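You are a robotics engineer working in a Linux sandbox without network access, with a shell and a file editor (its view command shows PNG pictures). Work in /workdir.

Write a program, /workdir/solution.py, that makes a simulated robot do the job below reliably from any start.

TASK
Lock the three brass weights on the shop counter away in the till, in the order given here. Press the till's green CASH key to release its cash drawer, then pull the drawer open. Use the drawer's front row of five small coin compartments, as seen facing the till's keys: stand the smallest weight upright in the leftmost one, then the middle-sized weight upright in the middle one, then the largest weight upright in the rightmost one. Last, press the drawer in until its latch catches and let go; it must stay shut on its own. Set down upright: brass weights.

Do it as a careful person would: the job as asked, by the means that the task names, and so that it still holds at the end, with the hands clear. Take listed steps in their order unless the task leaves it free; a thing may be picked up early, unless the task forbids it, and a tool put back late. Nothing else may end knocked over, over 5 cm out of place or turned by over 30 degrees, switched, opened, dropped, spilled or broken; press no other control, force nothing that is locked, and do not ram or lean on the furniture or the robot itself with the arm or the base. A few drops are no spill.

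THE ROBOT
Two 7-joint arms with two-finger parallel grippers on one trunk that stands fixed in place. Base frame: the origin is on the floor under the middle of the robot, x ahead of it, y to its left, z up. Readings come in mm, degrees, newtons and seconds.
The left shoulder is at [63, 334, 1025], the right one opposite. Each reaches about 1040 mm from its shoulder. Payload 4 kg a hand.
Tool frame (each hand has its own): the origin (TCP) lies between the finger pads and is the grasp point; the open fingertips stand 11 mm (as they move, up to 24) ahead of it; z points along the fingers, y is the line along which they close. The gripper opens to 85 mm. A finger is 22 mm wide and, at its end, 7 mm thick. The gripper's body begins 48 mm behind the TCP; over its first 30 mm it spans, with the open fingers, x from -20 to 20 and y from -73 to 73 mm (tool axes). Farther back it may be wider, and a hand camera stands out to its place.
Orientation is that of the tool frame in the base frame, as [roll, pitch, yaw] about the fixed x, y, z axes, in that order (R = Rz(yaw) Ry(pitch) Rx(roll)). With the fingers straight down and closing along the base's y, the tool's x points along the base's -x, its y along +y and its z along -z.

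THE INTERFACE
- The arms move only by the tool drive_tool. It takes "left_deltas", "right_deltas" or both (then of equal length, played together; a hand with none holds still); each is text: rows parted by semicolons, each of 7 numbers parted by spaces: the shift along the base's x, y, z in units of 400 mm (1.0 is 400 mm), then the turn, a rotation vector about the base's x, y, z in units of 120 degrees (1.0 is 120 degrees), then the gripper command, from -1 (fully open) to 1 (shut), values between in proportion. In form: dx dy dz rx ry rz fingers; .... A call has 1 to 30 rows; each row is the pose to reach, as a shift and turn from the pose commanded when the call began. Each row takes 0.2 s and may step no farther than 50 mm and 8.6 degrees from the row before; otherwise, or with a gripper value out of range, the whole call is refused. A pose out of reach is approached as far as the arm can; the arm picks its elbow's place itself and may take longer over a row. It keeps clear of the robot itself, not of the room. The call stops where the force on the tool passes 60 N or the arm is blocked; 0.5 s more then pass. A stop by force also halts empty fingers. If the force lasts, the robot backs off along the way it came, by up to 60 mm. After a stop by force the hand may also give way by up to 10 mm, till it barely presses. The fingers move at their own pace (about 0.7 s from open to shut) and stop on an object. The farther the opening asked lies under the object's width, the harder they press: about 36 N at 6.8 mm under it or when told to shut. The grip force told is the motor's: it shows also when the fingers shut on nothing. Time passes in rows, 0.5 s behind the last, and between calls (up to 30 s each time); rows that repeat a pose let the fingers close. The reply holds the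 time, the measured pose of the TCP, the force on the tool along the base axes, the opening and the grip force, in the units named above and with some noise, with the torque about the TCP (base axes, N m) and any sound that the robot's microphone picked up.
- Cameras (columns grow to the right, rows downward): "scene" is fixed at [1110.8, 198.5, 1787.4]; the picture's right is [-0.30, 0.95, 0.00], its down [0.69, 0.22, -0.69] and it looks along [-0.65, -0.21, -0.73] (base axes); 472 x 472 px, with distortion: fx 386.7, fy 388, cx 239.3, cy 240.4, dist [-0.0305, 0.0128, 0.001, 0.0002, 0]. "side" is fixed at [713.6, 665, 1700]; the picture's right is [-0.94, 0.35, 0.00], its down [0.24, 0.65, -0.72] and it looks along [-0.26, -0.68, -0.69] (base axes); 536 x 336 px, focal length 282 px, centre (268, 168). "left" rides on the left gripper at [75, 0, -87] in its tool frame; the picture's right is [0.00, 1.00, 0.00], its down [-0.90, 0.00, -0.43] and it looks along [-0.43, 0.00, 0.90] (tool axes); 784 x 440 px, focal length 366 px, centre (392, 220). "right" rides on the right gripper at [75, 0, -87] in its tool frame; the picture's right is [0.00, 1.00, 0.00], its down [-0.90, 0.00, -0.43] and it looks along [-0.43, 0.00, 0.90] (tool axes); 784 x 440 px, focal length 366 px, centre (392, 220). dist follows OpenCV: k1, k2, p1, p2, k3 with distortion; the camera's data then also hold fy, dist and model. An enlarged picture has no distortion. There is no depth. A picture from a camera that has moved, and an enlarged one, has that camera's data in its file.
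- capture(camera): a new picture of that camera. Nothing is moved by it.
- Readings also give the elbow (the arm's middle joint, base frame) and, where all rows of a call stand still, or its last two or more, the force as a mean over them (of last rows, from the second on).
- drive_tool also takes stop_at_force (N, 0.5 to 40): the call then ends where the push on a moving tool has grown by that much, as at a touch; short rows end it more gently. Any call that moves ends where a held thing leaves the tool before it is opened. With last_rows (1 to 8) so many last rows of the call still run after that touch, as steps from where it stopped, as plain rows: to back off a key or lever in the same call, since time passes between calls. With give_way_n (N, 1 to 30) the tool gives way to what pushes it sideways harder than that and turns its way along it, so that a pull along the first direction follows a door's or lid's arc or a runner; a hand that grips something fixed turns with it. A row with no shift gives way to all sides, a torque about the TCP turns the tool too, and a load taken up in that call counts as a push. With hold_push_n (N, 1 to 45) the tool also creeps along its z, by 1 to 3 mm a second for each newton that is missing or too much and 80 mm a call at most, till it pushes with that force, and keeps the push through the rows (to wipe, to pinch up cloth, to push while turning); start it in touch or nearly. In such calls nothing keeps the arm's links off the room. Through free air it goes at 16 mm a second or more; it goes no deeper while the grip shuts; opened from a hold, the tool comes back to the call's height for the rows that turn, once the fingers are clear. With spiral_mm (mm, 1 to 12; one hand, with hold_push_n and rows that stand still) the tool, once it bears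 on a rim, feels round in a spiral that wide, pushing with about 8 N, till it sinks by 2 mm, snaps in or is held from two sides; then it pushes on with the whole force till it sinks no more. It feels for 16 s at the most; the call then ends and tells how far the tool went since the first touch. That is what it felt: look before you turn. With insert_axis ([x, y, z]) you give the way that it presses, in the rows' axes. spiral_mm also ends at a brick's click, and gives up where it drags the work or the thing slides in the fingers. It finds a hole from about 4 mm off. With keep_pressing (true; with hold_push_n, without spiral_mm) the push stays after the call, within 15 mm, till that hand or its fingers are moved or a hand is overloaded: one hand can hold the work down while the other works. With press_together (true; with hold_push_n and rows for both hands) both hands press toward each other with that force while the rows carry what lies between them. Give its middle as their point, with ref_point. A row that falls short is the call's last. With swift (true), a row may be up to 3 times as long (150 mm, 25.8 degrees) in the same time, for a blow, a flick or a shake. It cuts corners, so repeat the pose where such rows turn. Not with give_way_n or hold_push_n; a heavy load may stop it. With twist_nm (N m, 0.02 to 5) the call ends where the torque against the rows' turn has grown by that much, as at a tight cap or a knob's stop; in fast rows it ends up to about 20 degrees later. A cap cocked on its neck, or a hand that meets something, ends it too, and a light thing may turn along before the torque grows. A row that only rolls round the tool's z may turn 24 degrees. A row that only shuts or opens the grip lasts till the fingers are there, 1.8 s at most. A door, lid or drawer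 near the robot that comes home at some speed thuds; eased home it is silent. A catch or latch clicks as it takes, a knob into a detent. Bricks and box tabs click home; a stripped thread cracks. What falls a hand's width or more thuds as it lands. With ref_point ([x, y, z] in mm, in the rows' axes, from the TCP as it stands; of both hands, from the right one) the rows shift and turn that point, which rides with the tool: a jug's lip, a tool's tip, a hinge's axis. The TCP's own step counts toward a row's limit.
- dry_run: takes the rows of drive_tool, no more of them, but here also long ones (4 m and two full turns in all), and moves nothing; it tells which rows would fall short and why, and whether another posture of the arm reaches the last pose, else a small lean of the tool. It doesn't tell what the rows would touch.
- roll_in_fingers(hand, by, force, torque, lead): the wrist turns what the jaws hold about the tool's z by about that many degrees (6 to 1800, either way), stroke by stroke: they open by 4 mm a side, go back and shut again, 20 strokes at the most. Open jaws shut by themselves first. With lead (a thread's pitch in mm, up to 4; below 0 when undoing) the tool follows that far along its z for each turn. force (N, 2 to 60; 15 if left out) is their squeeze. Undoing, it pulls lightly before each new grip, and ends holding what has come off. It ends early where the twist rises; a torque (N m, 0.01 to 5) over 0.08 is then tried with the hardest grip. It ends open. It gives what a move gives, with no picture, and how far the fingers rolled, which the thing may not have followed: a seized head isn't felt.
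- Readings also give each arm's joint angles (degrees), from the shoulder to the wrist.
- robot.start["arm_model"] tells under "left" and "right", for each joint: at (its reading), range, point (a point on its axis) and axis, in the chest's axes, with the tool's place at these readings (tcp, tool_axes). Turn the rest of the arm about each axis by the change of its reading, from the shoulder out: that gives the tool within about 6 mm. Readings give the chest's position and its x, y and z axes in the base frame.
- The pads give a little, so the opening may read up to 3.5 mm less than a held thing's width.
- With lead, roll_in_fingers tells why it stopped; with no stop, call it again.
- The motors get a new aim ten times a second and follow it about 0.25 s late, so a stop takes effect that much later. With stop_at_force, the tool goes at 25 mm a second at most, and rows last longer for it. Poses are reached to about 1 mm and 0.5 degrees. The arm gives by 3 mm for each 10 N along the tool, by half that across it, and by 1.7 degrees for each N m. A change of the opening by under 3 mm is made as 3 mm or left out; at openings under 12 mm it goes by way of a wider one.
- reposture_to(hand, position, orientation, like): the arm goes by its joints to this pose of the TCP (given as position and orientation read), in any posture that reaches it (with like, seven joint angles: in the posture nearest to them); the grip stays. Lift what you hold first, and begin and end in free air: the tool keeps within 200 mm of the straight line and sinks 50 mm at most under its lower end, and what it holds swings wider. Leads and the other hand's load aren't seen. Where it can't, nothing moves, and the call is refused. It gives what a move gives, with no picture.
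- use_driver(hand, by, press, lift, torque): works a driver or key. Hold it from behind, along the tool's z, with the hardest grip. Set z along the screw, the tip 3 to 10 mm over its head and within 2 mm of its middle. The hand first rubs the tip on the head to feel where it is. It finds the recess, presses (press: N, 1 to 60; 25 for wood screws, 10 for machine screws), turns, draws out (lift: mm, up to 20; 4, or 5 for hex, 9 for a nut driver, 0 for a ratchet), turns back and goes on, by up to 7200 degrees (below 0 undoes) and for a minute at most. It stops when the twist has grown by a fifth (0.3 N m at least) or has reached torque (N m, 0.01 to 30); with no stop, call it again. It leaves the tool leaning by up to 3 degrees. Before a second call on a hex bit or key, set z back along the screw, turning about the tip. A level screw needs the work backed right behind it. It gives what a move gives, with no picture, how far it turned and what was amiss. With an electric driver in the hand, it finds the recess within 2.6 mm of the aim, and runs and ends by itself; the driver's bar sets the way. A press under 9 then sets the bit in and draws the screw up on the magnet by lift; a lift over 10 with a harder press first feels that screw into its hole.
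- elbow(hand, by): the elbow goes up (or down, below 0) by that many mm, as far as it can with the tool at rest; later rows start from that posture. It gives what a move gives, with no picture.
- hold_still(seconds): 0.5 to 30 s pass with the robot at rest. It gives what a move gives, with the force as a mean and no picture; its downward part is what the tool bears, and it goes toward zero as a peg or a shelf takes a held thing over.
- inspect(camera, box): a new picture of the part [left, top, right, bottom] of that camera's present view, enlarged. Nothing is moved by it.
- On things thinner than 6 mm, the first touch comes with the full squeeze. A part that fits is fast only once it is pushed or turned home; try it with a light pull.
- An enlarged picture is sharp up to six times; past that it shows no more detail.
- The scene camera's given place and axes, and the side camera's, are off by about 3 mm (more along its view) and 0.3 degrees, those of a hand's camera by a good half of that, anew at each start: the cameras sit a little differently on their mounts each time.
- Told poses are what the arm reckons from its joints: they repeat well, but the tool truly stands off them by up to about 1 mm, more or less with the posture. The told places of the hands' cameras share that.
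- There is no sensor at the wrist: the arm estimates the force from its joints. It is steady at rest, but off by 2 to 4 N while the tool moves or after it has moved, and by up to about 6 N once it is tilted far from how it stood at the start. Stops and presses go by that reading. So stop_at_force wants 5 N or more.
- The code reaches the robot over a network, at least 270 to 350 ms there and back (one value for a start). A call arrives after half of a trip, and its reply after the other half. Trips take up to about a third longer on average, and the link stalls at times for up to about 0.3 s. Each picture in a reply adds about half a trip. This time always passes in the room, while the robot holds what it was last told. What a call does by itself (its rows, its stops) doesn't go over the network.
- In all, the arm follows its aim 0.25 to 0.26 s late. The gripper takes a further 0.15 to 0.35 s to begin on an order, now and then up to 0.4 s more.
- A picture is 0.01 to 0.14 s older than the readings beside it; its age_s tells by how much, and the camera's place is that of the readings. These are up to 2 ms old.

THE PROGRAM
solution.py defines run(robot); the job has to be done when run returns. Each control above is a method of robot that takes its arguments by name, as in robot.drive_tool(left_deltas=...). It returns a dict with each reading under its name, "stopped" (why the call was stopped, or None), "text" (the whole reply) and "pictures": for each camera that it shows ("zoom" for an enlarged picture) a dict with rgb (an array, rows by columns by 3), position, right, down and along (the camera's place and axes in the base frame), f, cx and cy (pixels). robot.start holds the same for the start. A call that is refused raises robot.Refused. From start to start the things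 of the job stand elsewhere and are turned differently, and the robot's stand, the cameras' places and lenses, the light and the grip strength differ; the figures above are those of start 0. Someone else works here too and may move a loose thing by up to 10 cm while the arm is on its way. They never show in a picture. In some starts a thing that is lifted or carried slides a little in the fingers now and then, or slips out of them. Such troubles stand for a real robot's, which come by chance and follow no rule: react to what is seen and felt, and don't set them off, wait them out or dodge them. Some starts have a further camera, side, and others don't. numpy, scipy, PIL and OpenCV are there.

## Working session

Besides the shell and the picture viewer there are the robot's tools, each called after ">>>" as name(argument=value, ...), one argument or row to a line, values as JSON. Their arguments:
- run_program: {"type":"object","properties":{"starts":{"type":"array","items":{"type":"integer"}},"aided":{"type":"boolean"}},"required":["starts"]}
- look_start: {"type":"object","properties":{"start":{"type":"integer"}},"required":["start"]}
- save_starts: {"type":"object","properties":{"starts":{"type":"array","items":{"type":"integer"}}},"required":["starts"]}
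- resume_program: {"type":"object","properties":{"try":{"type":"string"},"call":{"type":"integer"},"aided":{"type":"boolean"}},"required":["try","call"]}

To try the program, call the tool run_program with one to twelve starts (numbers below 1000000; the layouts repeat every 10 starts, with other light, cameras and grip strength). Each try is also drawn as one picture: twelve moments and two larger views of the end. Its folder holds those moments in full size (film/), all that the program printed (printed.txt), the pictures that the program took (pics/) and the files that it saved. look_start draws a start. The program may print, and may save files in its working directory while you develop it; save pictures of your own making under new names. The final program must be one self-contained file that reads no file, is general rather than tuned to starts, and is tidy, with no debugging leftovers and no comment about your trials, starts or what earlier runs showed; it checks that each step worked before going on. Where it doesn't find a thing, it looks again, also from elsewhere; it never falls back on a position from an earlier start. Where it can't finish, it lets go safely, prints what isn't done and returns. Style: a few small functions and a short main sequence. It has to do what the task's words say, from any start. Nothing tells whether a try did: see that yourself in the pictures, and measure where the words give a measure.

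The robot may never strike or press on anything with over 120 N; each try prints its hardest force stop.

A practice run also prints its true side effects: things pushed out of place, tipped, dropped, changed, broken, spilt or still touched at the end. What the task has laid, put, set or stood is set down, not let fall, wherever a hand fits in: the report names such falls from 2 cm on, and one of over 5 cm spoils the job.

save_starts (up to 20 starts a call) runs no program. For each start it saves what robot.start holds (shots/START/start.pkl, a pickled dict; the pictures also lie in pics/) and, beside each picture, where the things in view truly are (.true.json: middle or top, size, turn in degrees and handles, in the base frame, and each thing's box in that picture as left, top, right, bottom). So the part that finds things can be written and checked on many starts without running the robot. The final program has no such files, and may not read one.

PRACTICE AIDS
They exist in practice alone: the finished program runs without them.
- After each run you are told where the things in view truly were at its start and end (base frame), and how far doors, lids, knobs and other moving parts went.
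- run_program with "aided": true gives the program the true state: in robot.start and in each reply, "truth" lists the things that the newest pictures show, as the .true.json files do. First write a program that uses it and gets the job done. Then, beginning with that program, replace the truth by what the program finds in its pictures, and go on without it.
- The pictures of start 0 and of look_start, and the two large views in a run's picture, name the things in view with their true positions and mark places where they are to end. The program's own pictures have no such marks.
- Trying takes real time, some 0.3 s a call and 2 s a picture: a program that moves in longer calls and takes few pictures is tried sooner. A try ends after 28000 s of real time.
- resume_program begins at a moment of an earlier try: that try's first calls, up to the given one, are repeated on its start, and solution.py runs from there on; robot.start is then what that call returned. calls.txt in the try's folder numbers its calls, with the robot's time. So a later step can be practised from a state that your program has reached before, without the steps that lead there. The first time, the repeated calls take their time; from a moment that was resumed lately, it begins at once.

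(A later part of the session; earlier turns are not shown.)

>>> run_program(
  starts=[28,30,31,32,33,34,35,36,37,38,39],
  aided=true,
)

```text
start 28: the program ran to its end; ended at 404 s after 148 calls; force stops 0; side effects: none; picture: runs/015_start28/film.png
truly, at the start (base frame, mm): till cash key middle [747.0, 267.0, 1034.0], slid to -0.0 (shut 0.0, open 2.0); till cash drawer middle [697.0, 385.0, 916.0], slid to 0.0 (shut 0.0, open 300.0); small brass weight middle [515.0, 503.0, 897.0], turned 135.0 degrees; middle brass weight middle [296.0, 694.0, 902.0], turned 135.0 degrees; large brass weight middle [359.0, 631.0, 910.0], turned 135.0 degrees; till one key middle [661.0, 385.0, 1041.0], slid to -0.0 (shut 0.0, open 2.0); rubber stamp middle [423.0, 553.0, 919.0], turned 135.0 degrees; till five key middle [694.0, 385.0, 1048.0], slid to -0.0 (shut 0.0, open 2.0)
truly, at the end (base frame, mm): till cash key middle [747.0, 267.0, 1034.0], slid to -0.0 (shut 0.0, open 2.0); till cash drawer middle [697.0, 385.0, 916.0], slid to -0.0 (shut 0.0, open 300.0); small brass weight middle [556.0, 415.0, 920.0], turned 135.0 degrees; middle brass weight middle [643.0, 333.0, 925.0], turned 135.0 degrees; large brass weight middle [724.0, 238.0, 933.0], turned 135.0 degrees; till one key middle [661.0, 385.0, 1041.0], slid to -0.0 (shut 0.0, open 2.0); till five key middle [694.0, 385.0, 1048.0], slid to -0.0 (shut 0.0, open 2.0); till void key middle [795.0, 316.0, 1056.0], slid to -0.0 (shut 0.0, open 2.0); rubber stamp middle [423.0, 553.0, 919.0], turned 135.0 degrees
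truly, parts that move: till cash key slides from 0 (shut) to 2 (open) mm: -0 at the start, -0 to 1.4 on the way, -0 at the end; till cash drawer slides from 0 (shut) to 300 (open) mm: 0 at the start, 0 to 218.6 on the way, -0 at the end; till one key slides from 0 (shut) to 2 (open) mm: -0 at the start, -0 to -0 on the way, -0 at the end; till five key slides from 0 (shut) to 2 (open) mm: -0 at the start, -0 to -0 on the way, -0 at the end; till void key slides from 0 (shut) to 2 (open) mm: -0 at the start, -0 to -0 on the way, -0 at the end; shop counter fourth drawer slides from 0 (shut) to 340 (open) mm: 0 at the start, 0 to 0 on the way, 0 at the end

start 30: the program ran to its end; ended at 859 s after 331 calls; force stops 0; side effects: none; picture: runs/015_start30/film.png
truly, at the start (base frame, mm): till cash key middle [667.0, -289.0, 1034.0], slid to -0.0 (shut 0.0, open 2.0); till cash drawer middle [715.0, -170.0, 916.0], slid to 0.0 (shut 0.0, open 300.0); small brass weight middle [670.0, 69.0, 897.0], turned 90.0 degrees; middle brass weight middle [650.0, 359.0, 902.0], turned 90.0 degrees; third till coin slot top [632.0, -170.0, 903.0], turned -90.0 degrees; large brass weight middle [650.0, 269.0, 910.0], turned 90.0 degrees; right till coin slot top [632.0, -295.0, 903.0], turned -90.0 degrees
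truly, at the end (base frame, mm): till cash key middle [667.0, -289.0, 1034.0], slid to -0.0 (shut 0.0, open 2.0); till cash drawer middle [715.0, -170.0, 916.0], slid to -0.0 (shut 0.0, open 300.0); small brass weight middle [637.0, -46.0, 920.0], turned 68.0 degrees; middle brass weight middle [635.0, -170.0, 925.0], turned 27.0 degrees; large brass weight middle [631.0, -294.0, 933.0], turned 56.0 degrees; till one key middle [690.0, -145.0, 1041.0], slid to -0.0 (shut 0.0, open 2.0); till five key middle [713.0, -169.0, 1048.0], slid to -0.0 (shut 0.0, open 2.0); till void key middle [736.0, -289.0, 1056.0], slid to -0.0 (shut 0.0, open 2.0); rubber stamp middle [640.0, 169.0, 919.0], turned 90.0 degrees
truly, parts that move: till cash key slides from 0 (shut) to 2 (open) mm: -0 at the start, -0 to 1.5 on the way, -0 at the end; till cash drawer slides from 0 (shut) to 300 (open) mm: 0 at the start, 0 to 220.9 on the way, -0 at the end; till five key slides from 0 (shut) to 2 (open) mm: -0 at the start, -0 to -0 on the way, -0 at the end; till one key slides from 0 (shut) to 2 (open) mm: -0 at the start, -0 to -0 on the way, -0 at the end; till void key slides from 0 (shut) to 2 (open) mm: -0 at the start, -0 to -0 on the way, -0 at the end; shop counter fourth drawer slides from 0 (shut) to 340 (open) mm: 0 at the start, 0 to 0 on the way, 0 at the end; shop counter third drawer slides from 0 (shut) to 340 (open) mm: 0 at the start, 0 to 0 on the way, 0 at the end

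start 31: the program ran to its end; ended at 1620 s after 640 calls; force stops 0; side effects: none; picture: runs/015_start31/film.png
truly, at the start (base frame, mm): till cash key middle [717.0, -339.0, 1034.0], slid to -0.0 (shut 0.0, open 2.0); till cash drawer middle [765.0, -220.0, 916.0], slid to 0.0 (shut 0.0, open 300.0); small brass weight middle [720.0, 10.0, 897.0], turned 90.0 degrees; middle brass weight middle [700.0, 300.0, 902.0], turned 90.0 degrees; large brass weight middle [700.0, 210.0, 910.0], turned 90.0 degrees
truly, at the end (base frame, mm): till cash key middle [717.0, -339.0, 1034.0], slid to -0.0 (shut 0.0, open 2.0); till cash drawer middle [765.0, -220.0, 916.0], slid to -0.0 (shut 0.0, open 300.0); small brass weight middle [682.0, -95.0, 920.0], turned -12.0 degrees; middle brass weight middle [685.0, -220.0, 925.0], turned 38.0 degrees; third till coin slot top [683.0, -220.0, 903.0], turned -90.0 degrees; large brass weight middle [681.0, -346.0, 933.0], turned 21.0 degrees; right till coin slot top [683.0, -345.0, 903.0], turned -90.0 degrees; till one key middle [740.0, -195.0, 1041.0], slid to -0.0 (shut 0.0, open 2.0); till five key middle [763.0, -219.0, 1048.0], slid to -0.0 (shut 0.0, open 2.0); till void key middle [786.0, -339.0, 1056.0], slid to -0.0 (shut 0.0, open 2.0); rubber stamp middle [690.0, 110.0, 919.0], turned 90.0 degrees
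truly, parts that move: till cash key slides from 0 (shut) to 2 (open) mm: -0 at the start, -0 to 1.4 on the way, -0 at the end; till cash drawer slides from 0 (shut) to 300 (open) mm: 0 at the start, 0 to 220.5 on the way, -0 at the end; till one key slides from 0 (shut) to 2 (open) mm: -0 at the start, -0 to -0 on the way, -0 at the end; till five key slides from 0 (shut) to 2 (open) mm: -0 at the start, -0 to -0 on the way, -0 at the end; till void key slides from 0 (shut) to 2 (open) mm: -0 at the start, -0 to -0 on the way, -0 at the end; shop counter fourth drawer slides from 0 (shut) to 340 (open) mm: 0 at the start, 0 to 0 on the way, 0 at the end; shop counter third drawer slides from 0 (shut) to 340 (open) mm: 0 at the start, 0 to 0 on the way, 0 at the end

start 32: the program ran to its end; ended at 542 s after 197 calls; force stops 0; side effects: none; picture: runs/015_start32/film.png
truly, at the start (base frame, mm): till cash key middle [617.0, -289.0, 1034.0], slid to -0.0 (shut 0.0, open 2.0); till cash drawer middle [665.0, -170.0, 916.0], slid to 0.0 (shut 0.0, open 300.0); small brass weight middle [620.0, 83.0, 897.0], turned 90.0 degrees; middle brass weight middle [600.0, 373.0, 902.0], turned 90.0 degrees; large brass weight middle [600.0, 283.0, 910.0], turned 90.0 degrees; till one key middle [640.0, -145.0, 1041.0], slid to -0.0 (shut 0.0, open 2.0); rubber stamp middle [590.0, 183.0, 919.0], turned 90.0 degrees; till five key middle [663.0, -169.0, 1048.0], slid to -0.0 (shut 0.0, open 2.0)
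truly, at the end (base frame, mm): till cash key middle [617.0, -289.0, 1034.0], slid to -0.0 (shut 0.0, open 2.0); till cash drawer middle [665.0, -170.0, 916.0], slid to -0.0 (shut 0.0, open 300.0); small brass weight middle [585.0, -44.0, 920.0], turned 91.0 degrees; middle brass weight middle [590.0, -170.0, 925.0], turned 90.0 degrees; large brass weight middle [585.0, -295.0, 933.0], turned 91.0 degrees; till one key middle [640.0, -145.0, 1041.0], slid to -0.0 (shut 0.0, open 2.0); till five key middle [663.0, -169.0, 1048.0], slid to -0.0 (shut 0.0, open 2.0); till void key middle [686.0, -289.0, 1056.0], slid to -0.0 (shut 0.0, open 2.0); rubber stamp middle [590.0, 183.0, 919.0], turned 90.0 degrees
truly, parts that move: till cash key slides from 0 (shut) to 2 (open) mm: -0 at the start, -0 to 1.5 on the way, -0 at the end; till cash drawer slides from 0 (shut) to 300 (open) mm: 0 at the start, 0 to 219.8 on the way, -0 at the end; till one key slides from 0 (shut) to 2 (open) mm: -0 at the start, -0 to -0 on the way, -0 at the end; till five key slides from 0 (shut) to 2 (open) mm: -0 at the start, -0 to -0 on the way, -0 at the end; till void key slides from 0 (shut) to 2 (open) mm: -0 at the start, -0 to -0 on the way, -0 at the end; shop counter fourth drawer slides from 0 (shut) to 340 (open) mm: 0 at the start, 0 to 0 on the way, 0 at the end; shop counter third drawer slides from 0 (shut) to 340 (open) mm: 0 at the start, 0 to 0 on the way, 0 at the end

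start 33: the program ran to its end; ended at 1686 s after 646 calls; force stops 0; side effects: weight tipped; picture: runs/015_start33/film.png
truly, at the start (base frame, mm): till cash key middle [667.0, -339.0, 1034.0], slid to -0.0 (shut 0.0, open 2.0); till cash drawer middle [715.0, -220.0, 916.0], slid to 0.0 (shut 0.0, open 300.0); small brass weight middle [670.0, 150.0, 897.0], turned 90.0 degrees; left till coin slot top [632.0, -95.0, 903.0], turned -90.0 degrees; middle brass weight middle [650.0, 440.0, 902.0], turned 90.0 degrees; third till coin slot top [632.0, -220.0, 903.0], turned -90.0 degrees; large brass weight middle [650.0, 350.0, 910.0], turned 90.0 degrees
truly, at the end (base frame, mm): till cash key middle [667.0, -339.0, 1034.0], slid to -0.0 (shut 0.0, open 2.0); till cash drawer middle [496.0, -220.0, 916.0], slid to 219.5 (shut 0.0, open 300.0); small brass weight middle [415.0, -96.0, 920.0], turned 7.0 degrees; left till coin slot top [413.0, -95.0, 903.0], turned -90.0 degrees; middle brass weight middle [412.0, -221.0, 925.0], turned 45.0 degrees; third till coin slot top [413.0, -220.0, 903.0], turned -90.0 degrees; large brass weight middle [415.0, -278.0, 923.0], turned 93.0 degrees; right till coin slot top [413.0, -345.0, 903.0], turned -90.0 degrees; till one key middle [690.0, -195.0, 1041.0], slid to -0.0 (shut 0.0, open 2.0); till five key middle [713.0, -219.0, 1048.0], slid to -0.0 (shut 0.0, open 2.0); till void key middle [736.0, -339.0, 1056.0], slid to -0.0 (shut 0.0, open 2.0)
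truly, parts that move: till cash key slides from 0 (shut) to 2 (open) mm: -0 at the start, -0 to 1.5 on the way, -0 at the end; till cash drawer slides from 0 (shut) to 300 (open) mm: 0 at the start, 0 to 222.2 on the way, 219.5 at the end; till five key slides from 0 (shut) to 2 (open) mm: -0 at the start, -0 to -0 on the way, -0 at the end; till one key slides from 0 (shut) to 2 (open) mm: -0 at the start, -0 to -0 on the way, -0 at the end; till void key slides from 0 (shut) to 2 (open) mm: -0 at the start, -0 to -0 on the way, -0 at the end; shop counter fourth drawer slides from 0 (shut) to 340 (open) mm: 0 at the start, 0 to 0 on the way, 0 at the end; next customer button slides from 0 (shut) to 4 (open) mm: -0 at the start, -0 to -0 on the way, -0 at the end; shop counter third drawer slides from 0 (shut) to 340 (open) mm: 0 at the start, 0 to 0 on the way, 0 at the end
Stopped, since the middle weight could not be made to stand in its compartment. Not done: stand the largest weight in the rightmost compartment; press the drawer shut.

start 34: the program ran to its end; ended at 421 s after 151 calls; force stops 0; side effects: none; picture: runs/015_start34/film.png
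truly, at the start (base frame, mm): till cash key middle [676.0, 267.0, 1034.0], slid to -0.0 (shut 0.0, open 2.0); till cash drawer middle [626.0, 385.0, 916.0], slid to 0.0 (shut 0.0, open 300.0); small brass weight middle [445.0, 502.0, 897.0], turned 135.0 degrees; middle brass weight middle [226.0, 693.0, 902.0], turned 135.0 degrees; large brass weight middle [290.0, 629.0, 910.0], turned 135.0 degrees; till one key middle [590.0, 385.0, 1041.0], slid to -0.0 (shut 0.0, open 2.0); till five key middle [624.0, 385.0, 1048.0], slid to -0.0 (shut 0.0, open 2.0); rubber stamp middle [354.0, 552.0, 919.0], turned 135.0 degrees
truly, at the end (base frame, mm): till cash key middle [676.0, 267.0, 1034.0], slid to -0.0 (shut 0.0, open 2.0); till cash drawer middle [626.0, 385.0, 916.0], slid to -0.0 (shut 0.0, open 300.0); small brass weight middle [483.0, 415.0, 920.0], turned -36.0 degrees; middle brass weight middle [574.0, 333.0, 925.0], turned 136.0 degrees; third till coin slot top [567.0, 327.0, 903.0], turned -45.0 degrees; large brass weight middle [656.0, 239.0, 933.0], turned 135.0 degrees; right till coin slot top [656.0, 239.0, 903.0], turned -45.0 degrees; till one key middle [590.0, 385.0, 1041.0], slid to -0.0 (shut 0.0, open 2.0); till five key middle [624.0, 385.0, 1048.0], slid to -0.0 (shut 0.0, open 2.0); till void key middle [725.0, 316.0, 1056.0], slid to -0.0 (shut 0.0, open 2.0); rubber stamp middle [354.0, 552.0, 919.0], turned 135.0 degrees; order card middle [205.0, 813.0, 881.0], turned -45.0 degrees
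truly, parts that move: till cash key slides from 0 (shut) to 2 (open) mm: -0 at the start, -0 to 1.4 on the way, -0 at the end; till cash drawer slides from 0 (shut) to 300 (open) mm: 0 at the start, 0 to 222.2 on the way, -0 at the end; till one key slides from 0 (shut) to 2 (open) mm: -0 at the start, -0 to -0 on the way, -0 at the end; till five key slides from 0 (shut) to 2 (open) mm: -0 at the start, -0 to -0 on the way, -0 at the end; till void key slides from 0 (shut) to 2 (open) mm: -0 at the start, -0 to -0 on the way, -0 at the end; shop counter fourth drawer slides from 0 (shut) to 340 (open) mm: 0 at the start, 0 to 0 on the way, 0 at the end

start 35: the program ran to its end; ended at 459 s after 160 calls; force stops 0; side effects: none; picture: runs/015_start35/film.png
truly, at the start (base frame, mm): till cash key middle [667.0, -289.0, 1034.0], slid to -0.0 (shut 0.0, open 2.0); till cash drawer middle [715.0, -170.0, 916.0], slid to 0.0 (shut 0.0, open 300.0); small brass weight middle [670.0, 162.0, 897.0], turned 90.0 degrees; left till coin slot top [632.0, -45.0, 903.0], turned -90.0 degrees; middle brass weight middle [650.0, 452.0, 902.0], turned 90.0 degrees; large brass weight middle [650.0, 362.0, 910.0], turned 90.0 degrees; right till coin slot top [632.0, -295.0, 903.0], turned -90.0 degrees; till one key middle [690.0, -145.0, 1041.0], slid to -0.0 (shut 0.0, open 2.0); till five key middle [713.0, -169.0, 1048.0], slid to -0.0 (shut 0.0, open 2.0)
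truly, at the end (base frame, mm): till cash key middle [667.0, -289.0, 1034.0], slid to -0.0 (shut 0.0, open 2.0); till cash drawer middle [715.0, -170.0, 916.0], slid to -0.0 (shut 0.0, open 300.0); small brass weight middle [636.0, -45.0, 920.0], turned 90.0 degrees; middle brass weight middle [640.0, -171.0, 925.0], turned 90.0 degrees; large brass weight middle [631.0, -297.0, 933.0], turned 60.0 degrees; till one key middle [690.0, -145.0, 1041.0], slid to -0.0 (shut 0.0, open 2.0); till five key middle [713.0, -169.0, 1048.0], slid to -0.0 (shut 0.0, open 2.0); till void key middle [736.0, -289.0, 1056.0], slid to -0.0 (shut 0.0, open 2.0)
truly, parts that move: till cash key slides from 0 (shut) to 2 (open) mm: -0 at the start, -0 to 1.5 on the way, -0 at the end; till cash drawer slides from 0 (shut) to 300 (open) mm: 0 at the start, 0 to 220.3 on the way, -0 at the end; till one key slides from 0 (shut) to 2 (open) mm: -0 at the start, -0 to -0 on the way, -0 at the end; till five key slides from 0 (shut) to 2 (open) mm: -0 at the start, -0 to -0 on the way, -0 at the end; till void key slides from 0 (shut) to 2 (open) mm: -0 at the start, -0 to -0 on the way, -0 at the end; shop counter fourth drawer slides from 0 (shut) to 340 (open) mm: 0 at the start, 0 to 0 on the way, 0 at the end; shop counter third drawer slides from 0 (shut) to 340 (open) mm: 0 at the start, 0 to 0 on the way, 0 at the end

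start 36: the program ran to its end; ended at 517 s after 192 calls; force stops 0; side effects: none; picture: runs/015_start36/film.png
truly, at the start (base frame, mm): till cash key middle [717.0, -389.0, 1034.0], slid to -0.0 (shut 0.0, open 2.0); till cash drawer middle [765.0, -270.0, 916.0], slid to 0.0 (shut 0.0, open 300.0); small brass weight middle [720.0, 113.0, 897.0], turned 90.0 degrees; middle brass weight middle [700.0, 403.0, 902.0], turned 90.0 degrees; large brass weight middle [700.0, 313.0, 910.0], turned 90.0 degrees; rubber stamp middle [690.0, 213.0, 919.0], turned 90.0 degrees
truly, at the end (base frame, mm): till cash key middle [717.0, -389.0, 1034.0], slid to -0.0 (shut 0.0, open 2.0); till cash drawer middle [765.0, -270.0, 916.0], slid to -0.0 (shut 0.0, open 300.0); small brass weight middle [685.0, -145.0, 920.0], turned 17.0 degrees; middle brass weight middle [681.0, -269.0, 925.0], turned 39.0 degrees; large brass weight middle [689.0, -397.0, 933.0], turned 75.0 degrees; till one key middle [740.0, -245.0, 1041.0], slid to -0.0 (shut 0.0, open 2.0); till five key middle [763.0, -269.0, 1048.0], slid to -0.0 (shut 0.0, open 2.0); till void key middle [786.0, -389.0, 1056.0], slid to -0.0 (shut 0.0, open 2.0)
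truly, parts that move: till cash key slides from 0 (shut) to 2 (open) mm: -0 at the start, -0 to 1.5 on the way, -0 at the end; till cash drawer slides from 0 (shut) to 300 (open) mm: 0 at the start, 0 to 218.9 on the way, -0 at the end; till one key slides from 0 (shut) to 2 (open) mm: -0 at the start, -0 to -0 on the way, -0 at the end; till five key slides from 0 (shut) to 2 (open) mm: -0 at the start, -0 to -0 on the way, -0 at the end; till void key slides from 0 (shut) to 2 (open) mm: -0 at the start, -0 to -0 on the way, -0 at the end; shop counter fourth drawer slides from 0 (shut) to 340 (open) mm: 0 at the start, 0 to 0 on the way, 0 at the end; shop counter third drawer slides from 0 (shut) to 340 (open) mm: 0 at the start, 0 to 0 on the way, 0 at the end

start 37: the program ran to its end; ended at 442 s after 160 calls; force stops 0; side effects: none; picture: runs/015_start37/film.png
truly, at the start (base frame, mm): till cash key middle [617.0, -289.0, 1034.0], slid to -0.0 (shut 0.0, open 2.0); till cash drawer middle [665.0, -170.0, 916.0], slid to 0.0 (shut 0.0, open 300.0); small brass weight middle [620.0, 238.0, 897.0], turned 90.0 degrees; left till coin slot top [583.0, -45.0, 903.0], turned -90.0 degrees; middle brass weight middle [600.0, 528.0, 902.0], turned 90.0 degrees; third till coin slot top [583.0, -170.0, 903.0], turned -90.0 degrees; large brass weight middle [600.0, 438.0, 910.0], turned 90.0 degrees
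truly, at the end (base frame, mm): till cash key middle [617.0, -289.0, 1034.0], slid to -0.0 (shut 0.0, open 2.0); till cash drawer middle [665.0, -170.0, 916.0], slid to -0.0 (shut 0.0, open 300.0); small brass weight middle [585.0, -46.0, 920.0], turned 90.0 degrees; middle brass weight middle [590.0, -170.0, 925.0], turned 89.0 degrees; large brass weight middle [586.0, -295.0, 933.0], turned 30.0 degrees; till one key middle [640.0, -145.0, 1041.0], slid to -0.0 (shut 0.0, open 2.0); till five key middle [663.0, -169.0, 1048.0], slid to -0.0 (shut 0.0, open 2.0); till void key middle [686.0, -289.0, 1056.0], slid to -0.0 (shut 0.0, open 2.0)
truly, parts that move: till cash key slides from 0 (shut) to 2 (open) mm: -0 at the start, -0 to 1.4 on the way, -0 at the end; till cash drawer slides from 0 (shut) to 300 (open) mm: 0 at the start, 0 to 219.3 on the way, -0 at the end; till five key slides from 0 (shut) to 2 (open) mm: -0 at the start, -0 to -0 on the way, -0 at the end; till one key slides from 0 (shut) to 2 (open) mm: -0 at the start, -0 to -0 on the way, -0 at the end; till void key slides from 0 (shut) to 2 (open) mm: -0 at the start, -0 to -0 on the way, -0 at the end; shop counter fourth drawer slides from 0 (shut) to 340 (open) mm: 0 at the start, 0 to 0 on the way, 0 at the end; shop counter third drawer slides from 0 (shut) to 340 (open) mm: 0 at the start, 0 to 0 on the way, 0 at the end

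start 38: the program ran to its end; ended at 428 s after 148 calls; force stops 0; side effects: none; picture: runs/015_start38/film.png
truly, at the start (base frame, mm): till cash key middle [747.0, 267.0, 1034.0], slid to -0.0 (shut 0.0, open 2.0); till cash drawer middle [697.0, 385.0, 916.0], slid to 0.0 (shut 0.0, open 300.0); small brass weight middle [515.0, 503.0, 897.0], turned 135.0 degrees; middle brass weight middle [296.0, 694.0, 902.0], turned 135.0 degrees; large brass weight middle [359.0, 631.0, 910.0], turned 135.0 degrees; rubber stamp middle [423.0, 553.0, 919.0], turned 135.0 degrees; till one key middle [661.0, 385.0, 1041.0], slid to -0.0 (shut 0.0, open 2.0)
truly, at the end (base frame, mm): till cash key middle [747.0, 267.0, 1034.0], slid to -0.0 (shut 0.0, open 2.0); till cash drawer middle [697.0, 385.0, 916.0], slid to -0.0 (shut 0.0, open 300.0); middle brass weight middle [645.0, 331.0, 925.0], turned 136.0 degrees; large brass weight middle [727.0, 237.0, 933.0], turned 138.0 degrees; till one key middle [661.0, 385.0, 1041.0], slid to -0.0 (shut 0.0, open 2.0); till five key middle [694.0, 385.0, 1048.0], slid to -0.0 (shut 0.0, open 2.0); till void key middle [795.0, 316.0, 1056.0], slid to -0.0 (shut 0.0, open 2.0); rubber stamp middle [423.0, 553.0, 919.0], turned 135.0 degrees
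truly, parts that move: till cash key slides from 0 (shut) to 2 (open) mm: -0 at the start, -0 to 1.5 on the way, -0 at the end; till cash drawer slides from 0 (shut) to 300 (open) mm: 0 at the start, 0 to 219.3 on the way, -0 at the end; till one key slides from 0 (shut) to 2 (open) mm: -0 at the start, -0 to -0 on the way, -0 at the end; till five key slides from 0 (shut) to 2 (open) mm: -0 at the start, -0 to -0 on the way, -0 at the end; till void key slides from 0 (shut) to 2 (open) mm: -0 at the start, -0 to -0 on the way, -0 at the end; shop counter fourth drawer slides from 0 (shut) to 340 (open) mm: 0 at the start, 0 to 0 on the way, 0 at the end

start 39: the program ran to its end; ended at 545 s after 197 calls; force stops 0; side effects: none; picture: runs/015_start39/film.png
truly, at the start (base frame, mm): till cash key middle [617.0, -389.0, 1034.0], slid to -0.0 (shut 0.0, open 2.0); till cash drawer middle [665.0, -270.0, 916.0], slid to 0.0 (shut 0.0, open 300.0); small brass weight middle [620.0, 105.0, 897.0], turned 90.0 degrees; middle brass weight middle [600.0, 395.0, 902.0], turned 90.0 degrees; large brass weight middle [600.0, 305.0, 910.0], turned 90.0 degrees; till one key middle [640.0, -245.0, 1041.0], slid to -0.0 (shut 0.0, open 2.0); rubber stamp middle [590.0, 205.0, 919.0], turned 90.0 degrees; till five key middle [663.0, -269.0, 1048.0], slid to -0.0 (shut 0.0, open 2.0)
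truly, at the end (base frame, mm): till cash key middle [617.0, -389.0, 1034.0], slid to -0.0 (shut 0.0, open 2.0); till cash drawer middle [665.0, -270.0, 916.0], slid to -0.0 (shut 0.0, open 300.0); small brass weight middle [584.0, -145.0, 920.0], turned 90.0 degrees; left till coin slot top [583.0, -145.0, 903.0], turned -90.0 degrees; middle brass weight middle [580.0, -271.0, 925.0], turned 93.0 degrees; large brass weight middle [580.0, -396.0, 933.0], turned 60.0 degrees; till one key middle [640.0, -245.0, 1041.0], slid to -0.0 (shut 0.0, open 2.0); till five key middle [663.0, -269.0, 1048.0], slid to -0.0 (shut 0.0, open 2.0); till void key middle [686.0, -389.0, 1056.0], slid to -0.0 (shut 0.0, open 2.0)
truly, parts that move: till cash key slides from 0 (shut) to 2 (open) mm: -0 at the start, -0 to 1.5 on the way, -0 at the end; till cash drawer slides from 0 (shut) to 300 (open) mm: 0 at the start, 0 to 219.2 on the way, -0 at the end; till one key slides from 0 (shut) to 2 (open) mm: -0 at the start, -0 to -0 on the way, -0 at the end; till five key slides from 0 (shut) to 2 (open) mm: -0 at the start, -0 to -0 on the way, -0 at the end; till void key slides from 0 (shut) to 2 (open) mm: -0 at the start, -0 to -0 on the way, -0 at the end; shop counter fourth drawer slides from 0 (shut) to 340 (open) mm: 0 at the start, 0 to 0 on the way, 0 at the end; shop counter third drawer slides from 0 (shut) to 340 (open) mm: 0 at the start, 0 to 0 on the way, 0 at the end
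```

```bash
cd /workdir; python brief.py 015_start33 015_start31 015_start30 | grep -v "no plan there is no room" | cut -c1-200 | uniq -c
```

```text
      1 == runs/015_start33
      1   TILLERR [ 0.5 -0.4 -0. ]
      1   look s
      2   look sml
      1   PLAN small w 25 g 49 [124, 371, 33] 0 -> [-131, 125, 56] 0
      1   there [ -4.8 -39.5] 0.0
      1   look sml
      1   PLAN small w 25 g 49 [167, 288, 37] 12 -> [-131, 128, 60] 12
      2   look sml
      1   PLAN middle w 31 g 55 [103, 663, 42] 12 -> [-134, 3, 65] 12
      1   look sl
      2   look sml
      1   PLAN large w 42 g 66 [102, 579, 49] 32 -> [-133, -118, 72] 32
      1    ! left 12 [ 415.4 -332.9 1011.8] gap 33.2 0.0 F [0.7,  ['stopped in row 12 (left hand): the held thing left the tool; the commanded pose is now the measured one']
      1   look sml large[-122, -58, 44] lean 90/90 err [0.6, 0.3, 1.0]
      1   no plan no arm reaches there
      1   DRAG large [-118.7  -57.6   64.4] [-4.3 -2.5  0. ]
      1   look sml large[-125, -60, 44] lean 90/90 err [1.3, 0.0, 1.0]
      1   look sml large[-126, -60, 44] lean 90/90 err [0.8, 0.4, 1.0]
      1   no plan no arm reaches there
      1   DRAG large [-122.4  -59.7   64.4] [-12.1  -7.    0. ]
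      1   look sml large[-139, -68, 44] lean 90/90 err [0.2, 0.1, 1.0]
      1   look sml large[-139, -68, 44] lean 90/90 err [-0.0, 0.4, 1.0]
      1   PLAN large w 42 g 46 [-129, -67, 62] 15 -> [109, 315, 39] 15
      1   look sml large[-139, -69, 44] lean 90/90 err [0.6, -0.4, 1.0]
      1   look sml large[-139, -68, 44] lean 90/90 err [0.2, 0.1, 1.0]
      1   DRAG large [-136.1  -67.9   64.4] [17.3 10.   0. ]
      1   look sml large[-117, -56, 44] lean 90/90 err [0.4, -1.0, 1.0]
      1   look sml large[-117, -56, 44] lean 90/90 err [0.2, -0.3, 1.0]
      1   no plan no arm reaches there
      1   DRAG large [-114.   -55.3   64.4] [-4.3 -2.5  0. ]
      1   look sml large[-120, -58, 44] lean 90/90 err [0.1, -0.5, 1.0]
      1   look sml large[-120, -58, 44] lean 90/90 err [-0.1, -0.4, 1.0]
      1   PLAN large w 42 g 46 [-137, -59, 58] 15 -> [96, 352, 35] 15
      1   look sm
      1   look sml large[-120, -58, 44] lean 90/90 err [0.9, -0.2, 1.0]
      1   PLAN large w 42 g 46 [-137, -58, 58] 15 -> [96, 352, 35] 15
      1   look s
      1   look sml large[-120, -58, 44] lean 90/90 err [0.5, -0.8, 1.0]
      1   look sml large[-120, -58, 44] lean 90/90 err [0.3, -0.2, 1.0]
      1   PLAN large w 42 g 46 [-137, -58, 58] 15 -> [96, 352, 35] 15
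      1   look sm
      1   look sml large[-120, -58, 44] lean 90/90 err [0.3, -0.5, 1.0]
      1   no plan no arm reaches there
      1   DRAG large [-116.9  -57.6   64.4] [-5.  0.  0.]
      1   look sml large[-123, -58, 44] lean 90/90 err [0.1, -0.7, 1.0]
      1   look sml large[-123, -57, 44] lean 90/90 err [0.4, -0.1, 1.0]
      1   no plan no arm reaches there
      1   DRAG large [-119.8  -57.3   64.4] [-5.  0.  0.]
      1   look sm
      1   look sml large[-126, -58, 44] lean 90/90 err [0.6, -0.4, 1.0]
      1   PLAN large w 42 g 46 [-142, -58, 58] 15 -> [96, 352, 35] 15
      1   look sml large[-125, -58, 44] lean 90/90 err [0.0, -0.1, 1.0]
      1   look sml large[-125, -57, 44] lean 90/90 err [0.1, -0.1, 1.0]
      1   no plan no arm reaches there
      1   DRAG large [-122.2  -57.2   64.4] [-0. -9.  0.]
      1   look s
      1   look sml large[-125, -58, 44] lean 90/90 err [1.0, -0.5, 1.0]
      1   look sml large[-125, -58, 44] lean 90/90 err [1.1, -0.2, 1.0]
      1   PLAN large w 42 g 46 [-142, -58, 58] 15 -> [96, 352, 35] 15
      1   look sm
      1   look sml large[-126, -58, 44] lean 90/90 err [-0.1, -0.3, 1.0]
      1   PLAN large w 42 g 46 [-142, -58, 58] 15 -> [86, 302, 35] 15
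      1   look s
      1   look sml large[-124, -58, 44] lean 90/90 err [0.8, -0.6, 1.0]
      1   printed: Stopped, since the middle weight could not be made to stand in its compartment. Not done: stand the largest weight in the rightmost compartment; press the drawer shut.
      1 == runs/015_start31
      1   TILLERR [ 0.7 -0.2  0.9]
      2   look sml
      1   PLAN small w 25 g 49 [120, 235, 36] 22 -> [-130, 131, 59] 22
      1    ! left 25 [ 715.3   11.8 1030.2] gap 13.5 0.0 F [-2.0, ['stopped in row 6 (left hand): the held thing left the tool; the commanded pose is now the measured one']
      1   look sml small[123, 264, 12] lean 90/90 err [0.6, -0.7, 1.2]
      1   PLAN small w 25 g 49 [123, 266, 30] 30 -> [109, 240, 30] 30
      1   landed [ 0.8  2.6 20.3] True
      1   look sml small[123, 265, 12] lean 90/90 err [0.0, -0.2, 1.2]
      1   look sml small[124, 265, 12] lean 90/90 err [0.4, -0.4, 1.2]
      1   no plan no arm reaches there
      1   DRAG small [123.8 262.7  24.2] [  0. -14.   0.]
      1   look sml small[128, 253, 12] lean 90/90 err [0.5, -0.2, 1.2]
      1   look sml small[128, 253, 12] lean 90/90 err [0.2, 0.2, 1.2]
      1   no plan no arm reaches there
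      1   DRAG small [127.4 251.3  24.2] [-0. -9.  0.]
      1   look sml small[132, 247, 12] lean 90/90 err [0.1, -0.7, 1.2]
      1   look sml small[131, 248, 12] lean 90/90 err [-0.2, -0.4, 1.2]
      1   PLAN small w 25 g 49 [131, 253, 30] 30 -> [215, 280, 30] 30
      1    ! left 21 [780.3  62.7 946.9] gap 15.9 0.1 F [-2.4, -1 ['stopped in row 15 (left hand): the held thing left the tool; the commanded pose is now the measured one']
      1   look sml small[177, 280, 12] lean 90/90 err [0.6, -0.8, 1.2]
      1   PLAN small w 25 g 49 [176, 280, 30] 30 -> [169, 250, 30] 30
      1   look sml small[169, 250, 12] lean 90/90 err [0.6, -0.2, 1.2]
      1   look sml small[169, 250, 12] lean 90/90 err [0.6, 0.1, 1.2]
      1   PLAN small w 25 g 49 [161, 251, 30] 30 -> [161, 250, 30] 30
      1   look sml small[171, 250, 12] lean 90/90 err [0.4, 0.1, 1.2]
      1   look sml small[171, 250, 12] lean 90/90 err [0.2, 0.4, 1.2]
      1   PLAN small w 25 g 49 [162, 250, 30] 30 -> [161, 250, 30] 30
      1   look sml small[171, 250, 12] lean 90/90 err [0.4, -0.7, 1.2]
      1   look sml small[171, 250, 12] lean 90/90 err [0.6, -0.6, 1.2]
      1   PLAN small w 25 g 49 [170, 250, 30] 30 -> [169, 250, 30] 30
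      1   look sml small[170, 250, 12] lean 90/90 err [0.9, -0.5, 1.2]
      1   look sml small[169, 250, 12] lean 90/90 err [0.5, -0.4, 1.2]
      1   PLAN small w 25 g 49 [164, 250, 30] 30 -> [165, 250, 30] 30
      1    ! left 5 [761.5  29.7 946.3] gap 15.9 0.0 F [-0.8, -1. ['stopped in row 5 (left hand): the held thing left the tool; the commanded pose is now the measured one']
      1   look sml small[170, 250, 12] lean 90/90 err [0.5, 0.0, 1.2]
      1   PLAN small w 25 g 49 [162, 251, 30] 30 -> [161, 250, 30] 30
      1   look sml small[170, 250, 12] lean 90/90 err [0.2, 0.3, 1.2]
      1   look sml small[170, 250, 12] lean 90/90 err [0.3, 0.1, 1.2]
      1   PLAN small w 25 g 49 [161, 250, 30] 30 -> [151, 240, 30] 30
      1   landed [ 0.4  0.2 24.9] True
      1   look sml small[170, 250, 12] lean 90/90 err [0.5, -0.8, 1.2]
      1   look sml small[170, 250, 12] lean 90/90 err [0.5, -0.7, 1.2]
      1   PLAN small w 25 g 49 [165, 250, 30] 30 -> [156, 242, 30] 30
      1   look sml small[160, 240, 12] lean 90/90 err [-0.1, -0.0, 1.2]
      1   look sml small[160, 240, 12] lean 90/90 err [-0.2, -0.3, 1.2]
      1   PLAN small w 25 g 49 [153, 244, 30] 30 -> [151, 240, 30] 30
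      1   there [-1.7  2.1] 0.0
      1   look ml
      1   look sml small[215, 229, 12] lean 90/90 err [0.6, -0.1, 1.2]
      1   look sml small[215, 228, 12] lean 90/90 err [0.6, -0.6, 1.2]
      1   PLAN small w 25 g 49 [201, 237, 27] 42 -> [170, 490, 30] 48
      1   look sml
      1   PLAN small w 25 g 49 [177, 480, 37] 12 -> [-138, 125, 60] 12
      2   look sml
      1   PLAN middle w 31 g 55 [102, 524, 37] 12 -> [-130, 3, 60] 12
      1    ! left 30 [750.5 261.5 955. ] gap 20.8 0.0 F [-0.9, -1 ['stopped in row 6 (left hand): the held thing left the tool; the commanded pose is now the measured one']
      1   look sml
      1   PLAN middle w 31 g 55 [108, 527, 37] 12 -> [-130, 3, 60] 12
      2   look sml
      1   PLAN large w 42 g 66 [101, 440, 47] 40 -> [-132, -116, 70] 40
      1    ! left 30 [747.7  53.8 966.6] gap 33.2 0.0 F [-1.0, -2 ['stopped in row 11 (left hand): the held thing left the tool; the commanded pose is now the measured one']
      1   look sml large[183, 272, 21] lean 90/90 err [1.1, -0.2, 2.0]
      1   PLAN large w 59 g 67 [177, 266, 32] 30 -> [113, 510, 33] 15
      1   landed [ 0.1 -0.3  5.6] True
      1   look sml large[118, 515, 21] lean 90/90 err [0.7, -0.3, 2.0]
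      1   look sml large[118, 515, 21] lean 90/90 err [0.6, -0.2, 2.0]
      1   PLAN large w 42 g 66 [97, 503, 30] 50 -> [-132, -116, 70] 40
      1   look sml
      1   printed: 
      1 == runs/015_start30
      1   TILLERR [-0.7  0.6  0.3]
      2   look sml
      1   PLAN small w 25 g 49 [123, 242, 37] 12 -> [-131, 128, 60] 12
      1    ! left 24 [ 638.5   -0.4 1087.7] gap 13.6 0.1 F [-1.6, ['heard: thud', 'stopped in row 10 (left hand): the held thing left the tool; the commanded pose is now the measured one']
      1   look ml
      1   look sml
      1   PLAN small w 25 g 49 [108, 201, 37] 12 -> [-131, 128, 60] 12
      1   look sml
      1   PLAN small w 25 g 49 [108, 202, 37] 12 -> [-131, 128, 60] 12
      1   look sml
      1   PLAN small w 25 g 49 [108, 201, 37] 12 -> [-131, 128, 60] 12
      1   look sml
      1   PLAN small w 25 g 49 [108, 201, 37] 12 -> [-131, 128, 60] 12
      1   look sml
      1   PLAN small w 25 g 49 [108, 202, 37] 12 -> [-131, 128, 60] 12
      1   look sml
      1   PLAN small w 25 g 49 [108, 201, 37] 12 -> [-131, 128, 60] 12
      1   look sml
      1   PLAN small w 25 g 49 [108, 202, 37] 12 -> [-131, 128, 60] 12
      2   look sml
      1   PLAN middle w 31 g 55 [104, 529, 37] 0 -> [-127, 0, 60] 0
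      1   there [-1.  41.3] 0.0
      1   look sl
      1   look sml
      1   PLAN middle w 31 g 55 [187, 492, 37] 12 -> [-127, 3, 60] 12
      1    ! left 30 [ 628.5    5.4 1087. ] gap 22.3 0.1 F [-0.8, ['heard: thud', 'stopped in row 21 (left hand): the held thing left the tool; the commanded pose is now the measured one']
      1   look sml
      1   PLAN middle w 31 g 45 [99, 210, 42] 12 -> [-130, 3, 65] 12
      2   look sml
      1   PLAN large w 42 g 66 [102, 444, 50] 22 -> [-134, -120, 73] 22
      1    ! left 30 [702.1 210.2 978. ] gap 33.1 0.0 F [-1.1, 0. ['stopped in row 7 (left hand): the held thing left the tool; the commanded pose is now the measured one']
      1   look sml
      1   PLAN large w 42 g 66 [115, 437, 50] 22 -> [-134, -120, 73] 22
      1   look sml
      1   printed: 
```

```bash
cd /workdir; f=runs/015_start30/log.txt; n=$(grep -n "^PLAN small" $f | sed -n 2p | cut -d: -f1); sed -n "$((n-4)),$((n+8))p" $f | cut -c1-330; echo; grep -A6 "^PLAN small" $f | grep -v "drive left [12] " | cut -c1-210 | tail -32
```

```text
LOOK [106.4 197.3  15. ] out 220.2 220.9 small at [108.1 198.   13.8] lean 0 ERR [0.5 0.5 0.6] true 0 middle at [103.9 528.4  17.4] lean 0 ERR [-0.4 -0.1  0. ] true 0 large at [104.3 436.4  23.6] lean 0 ERR [-0.1 -2.1 -0.2] true 0
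chosen left 26 0.7 16.1 51 [52, 0]
  drive left 4 [ 561.2   65.7 1110.6] gap 85.3 0.1 F [-1.1, 1.0, -0.9] 236.4 []
  repose left [ 593.1   31.9 1110.4] [  24.    40.7    1.3   36.5  -11.9   97.7 -115. ] [  23.3   41.1   -0.7   35.9  -10.6   98.  -115.7] None 241.7
PLAN small cost 3.5 w 25 gap 49 pick [108.1 201.4  37. ] tilt 12 x [ 0.   1.  -0.2] z [-0.  -0.2 -1. ] put [-131.2  128.3   60. ] tilt 12 x [ 0.   1.  -0.2] z [-0.  -0.2 -1. ]
  drive left 1 [ 593.1   31.9 1110.1] gap 48.4 0.1 F [-1.4, -0.4, -0.6] 243.3 []
  drive left 2 [ 593.1   31.9 1110.1] gap 48.4 0.0 F [-1.3, -0.4, -0.8] 244.5 []
  drive left 5 [ 654.    31.6 1012.1] gap 48.4 0.1 F [-1.3, 0.6, 0.2] 246.3 []
  drive left 13 [654.3  32.1 938.7] gap 48.4 0.1 F [0.6, 2.0, 0.6] 250.7 ['stopped in row 12 (left hand): the force on the tool changed by as much as was asked; the commanded pose now l']
  drive left 6 [ 653.3   31.6 1013.8] gap 48.4 0.0 F [-0.4, -0.7, -0.4] 252.7 []
chosen left 7 13.7 9.6 294 [188, 112]
  drive left 5 [ 593.4   32.  1110.8] gap 48.4 0.0 F [0.2, -0.1, -0.4] 257.0 []
  repose left [ 514.6   -9.1 1110.5] [ 40.5  28.5  -1.   58.3   8.8  83.7 -41.8] [ 40.7  28.6  -0.5  58.    8.4  84.  -41.3] None 261.7

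  drive left 6 [ 653.2   31.5 1013.2] gap 48.4 0.0 F [-0.7, 0.4, -0.8] 293.7 []
chosen left 7 13.9 9.4 294 [188, 112]
--
PLAN small cost 3.5 w 25 gap 49 pick [108.  201.4  37. ] tilt 12 x [ 0.   1.  -0.2] z [-0.  -0.2 -1. ] put [-131.2  128.3   60. ] tilt 12 x [ 0.   1.  -0.2] z [-0.  -0.2 -1. ]
  drive left 5 [ 653.2   31.9 1012.5] gap 48.4 0.0 F [-0.3, -0.8, 0.0] 326.8 []
  drive left 13 [653.4  31.8 938.9] gap 48.4 0.0 F [-0.3, 0.1, 0.0] 331.2 ['stopped in row 12 (left hand): the force on the tool changed by as much as was asked; the commanded pose now l']
  drive left 6 [ 653.2   32.  1015.1] gap 48.4 0.1 F [-0.1, -1.2, -0.4] 333.2 []
chosen left 7 12.8 10.5 294 [188, 112]
--
PLAN small cost 3.5 w 25 gap 49 pick [107.9 201.4  37. ] tilt 12 x [ 0.   1.  -0.2] z [-0.  -0.2 -1. ] put [-131.2  128.3   60. ] tilt 12 x [ 0.   1.  -0.2] z [-0.  -0.2 -1. ]
  drive left 5 [ 654.1   31.6 1011.9] gap 48.4 0.0 F [0.5, 0.0, -0.7] 368.1 []
  drive left 13 [653.7  32.1 938.3] gap 48.4 0.0 F [-0.2, 3.1, -1.0] 372.5 ['stopped in row 12 (left hand): the force on the tool changed by as much as was asked; the commanded pose now l']
  drive left 6 [ 652.9   31.7 1013.7] gap 48.4 0.1 F [0.2, -0.3, -1.5] 374.5 []
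chosen left 7 11.5 11.7 294 [188, 112]
--
PLAN small cost 3.5 w 25 gap 49 pick [108.  201.7  37. ] tilt 12 x [ 0.   1.  -0.2] z [-0.  -0.2 -1. ] put [-131.2  128.3   60. ] tilt 12 x [ 0.   1.  -0.2] z [-0.  -0.2 -1. ]
  drive left 5 [ 653.6   32.1 1011.5] gap 48.4 0.2 F [0.3, -0.7, -0.2] 406.5 []
  drive left 13 [654.   31.9 938.4] gap 48.4 0.1 F [-1.7, 1.4, 0.6] 410.8 ['stopped in row 12 (left hand): the force on the tool changed by as much as was asked; the commanded pose now l']
  drive left 6 [ 653.3   32.  1013.5] gap 48.4 0.0 F [-1.3, -0.7, -0.9] 412.8 []
chosen left 7 13.9 9.4 294 [188, 112]
--
PLAN small cost 3.5 w 25 gap 49 pick [108.1 201.4  37. ] tilt 12 x [ 0.   1.  -0.2] z [-0.  -0.2 -1. ] put [-131.2  128.3   60. ] tilt 12 x [ 0.   1.  -0.2] z [-0.  -0.2 -1. ]
  drive left 5 [ 653.9   32.  1012. ] gap 48.4 0.1 F [0.6, -0.6, 0.3] 444.8 []
  drive left 13 [654.1  31.3 938.4] gap 48.4 0.1 F [-1.5, 0.8, 1.0] 449.1 ['stopped in row 12 (left hand): the force on the tool changed by as much as was asked; the commanded pose now l']
  drive left 6 [ 653.4   31.6 1013.6] gap 48.4 0.0 F [-1.0, 0.2, -2.0] 451.2 []
chosen left 7 12.2 11.0 294 [188, 112]
--
PLAN small cost 3.5 w 25 gap 49 pick [107.9 201.5  37. ] tilt 12 x [ 0.   1.  -0.2] z [-0.  -0.2 -1. ] put [-131.2  128.3   60. ] tilt 12 x [ 0.   1.  -0.2] z [-0.  -0.2 -1. ]
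  drive left 5 [ 654.    31.9 1011.5] gap 49.3 0.1 F [-0.3, -0.2, 0.4] 483.9 []
  drive left 13 [653.   32.4 917.7] gap 49.3 0.1 F [0.8, 0.2, 0.8] 488.5 []
PIC 217_left.png 49.3 [-0.4, -0.55, -0.98] [('till c', [494.0, -170.0, 916.0], None, None, 220.9), ('small ', [653.0, 28.0, 897.0], 0, 68.0, None), ('middle', [650.0, 359.0, 902.0], 0, 90.0, None), ('large ', [
there [-1.2  0.5] 0.8518731956041193
```

```bash
cd /workdir; f=runs/015_start33/log.txt; grep -A9 "^PLAN large" $f | grep -v "drive left [2] " | sed 's/(.till c.*(.large//' | cut -c1-200 | sed -n 9,40p;  grep "  fit" $f | tail -3
```

```text
--
PLAN large cost 14.0 w 42 gap 46 pick [-129.1  -67.2   61.7] tilt 15 x [1.  0.1 0.3] z [ 0.3  0.  -1. ] put [108.9 315.1  38.7] tilt 15 x [0.8 0.5 0.3] z [ 0.2  0.1 -1. ]
  drive right 1 [ 357.4 -287.5 1110.4] gap 46.0 0.0 F [-1.8, 0.4, 0.6] 645.5 []
  drive right 2 [ 357.4 -287.5 1110.4] gap 46.0 0.1 F [-1.8, 0.4, 0.6] 646.7 []
  drive right 5 [ 416.6 -287.4 1036.2] gap 46.0 0.0 F [-1.9, 0.7, 0.5] 648.5 []
  drive right 13 [ 417.6 -288.3  963.8] gap 46.0 0.1 F [-3.2, 0.7, 3.1] 652.7 ['stopped in row 12 (right hand): the force on the tool changed by as much as was asked; the commanded pose now ']
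  drive right 6 [ 417.7 -287.4 1029.9] gap 46.0 0.1 F [-2.3, 0.8, -0.3] 654.7 []
chosen right 23 22.3 1.2 42 [14, 30]
  drive right 5 [ 357.  -287.5 1109.6] gap 46.0 0.1 F [0.2, 0.7, -1.3] 656.8 []
  repose right [ 297.3 -158.1 1109.9] [26.8 -2.7 -8.4 97.3 -0.2 85.2 54.7] [37.3 -2.8  1.5 97.5  0.1 85.3 54.3] None 660.7
  drive right 1 [ 297.4 -158.3 1110. ] gap 60.0 0.1 F [-1.5, 0.2, -0.5] 662.1 []
--
PLAN large cost 3.5 w 42 gap 46 pick [-137.   -58.6   57.8] tilt 15 x [1.  0.1 0.3] z [ 0.3  0.  -1. ] put [ 95.6 351.7  34.8] tilt 15 x [0.8 0.5 0.3] z [ 0.2  0.1 -1. ]
  drive right 1 [ 349.5 -279.9 1110.4] gap 46.0 0.0 F [-1.2, -0.3, 1.5] 896.5 []
  drive right 2 [ 349.5 -279.9 1110.5] gap 46.0 0.1 F [-1.2, -0.3, 1.5] 897.7 []
  drive right 5 [ 409.  -278.2 1032.3] gap 46.0 0.0 F [-2.1, 0.2, -0.3] 899.5 []
  drive right 13 [ 409.2 -278.8  963.8] gap 46.0 0.1 F [-2.0, -1.1, 1.3] 903.4 ['stopped in row 11 (right hand): the force on the tool changed by as much as was asked; the commanded pose now ']
  drive right 6 [ 409.3 -278.6 1028.6] gap 46.0 0.0 F [-1.8, 1.0, 0.4] 906.2 []
chosen right 23 22.3 1.2 42 [14, 30]
  drive right 5 [ 349.3 -278.4 1110.5] gap 46.0 0.1 F [-0.5, 0.8, 0.0] 908.6 []
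  repose right [ 297.4 -158.  1110.1] [30.7 -2.7 -4.7 97.3 -0.2 85.3 54.6] [37.2 -2.8  1.5 97.4  0.1 85.3 54.3] None 912.5
  drive right 1 [ 297.6 -158.1 1109.9] gap 60.0 0.1 F [-2.0, 0.6, 0.2] 914.0 []
--
PLAN large cost 3.5 w 42 gap 46 pick [-137.   -58.3   57.8] tilt 15 x [1.  0.  0.3] z [ 0.3  0.  -1. ] put [ 95.6 351.7  34.8] tilt 15 x [0.8 0.5 0.3] z [ 0.2  0.1 -1. ]
  drive right 1 [ 349.2 -278.4 1109.9] gap 46.0 0.1 F [-2.4, 1.2, 0.2] 982.3 []
  drive right 2 [ 349.2 -278.4 1109.9] gap 46.0 0.0 F [-2.4, 1.3, 0.1] 983.5 []
  drive right 5 [ 409.2 -278.7 1032.3] gap 46.0 0.0 F [-1.9, 0.1, 0.2] 985.5 []
  drive right 13 [ 409.  -278.9  963.7] gap 46.0 0.1 F [-2.1, -0.9, 2.2] 989.5 ['stopped in row 11 (right hand): the force on the tool changed by as much as was asked; the commanded pose now ']
  drive right 6 [ 409.  -279.  1029.8] gap 46.0 0.1 F [-1.3, 0.4, -0.4] 991.5 []
chosen right 23 22.2 1.2 42 [14, 30]
  drive right 5 [ 349.4 -279.3 1109.8] gap 46.0 0.1 F [-1.2, -0.1, 0.4] 993.8 []
  repose right [ 297.5 -157.9 1109.7] [29.2 -2.5 -5.9 97.2 -0.4 85.4 55.1] [37.2 -2.8  1.5 97.4  0.1 85.3 54.3] None 997.8
  fit [-123.7  -55.3   55. ] 45 42.9 0.89 0.99 [-124.5  -57.9   44. ] [-1. -0.  0.] (np.float64(0.9872942531950307), np.float64(0.8621055620641733))
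  fit [-131.2    1.4   49. ] 27 31.6 0.91 1.48 [-133.9   -0.4   40.4] [0. 0. 1.] None
  fit [-130.7  123.5   46. ] 25 25.1 0.89 1.33 [-130.4  123.6   36.8] [ 0. -0.  1.] None
```

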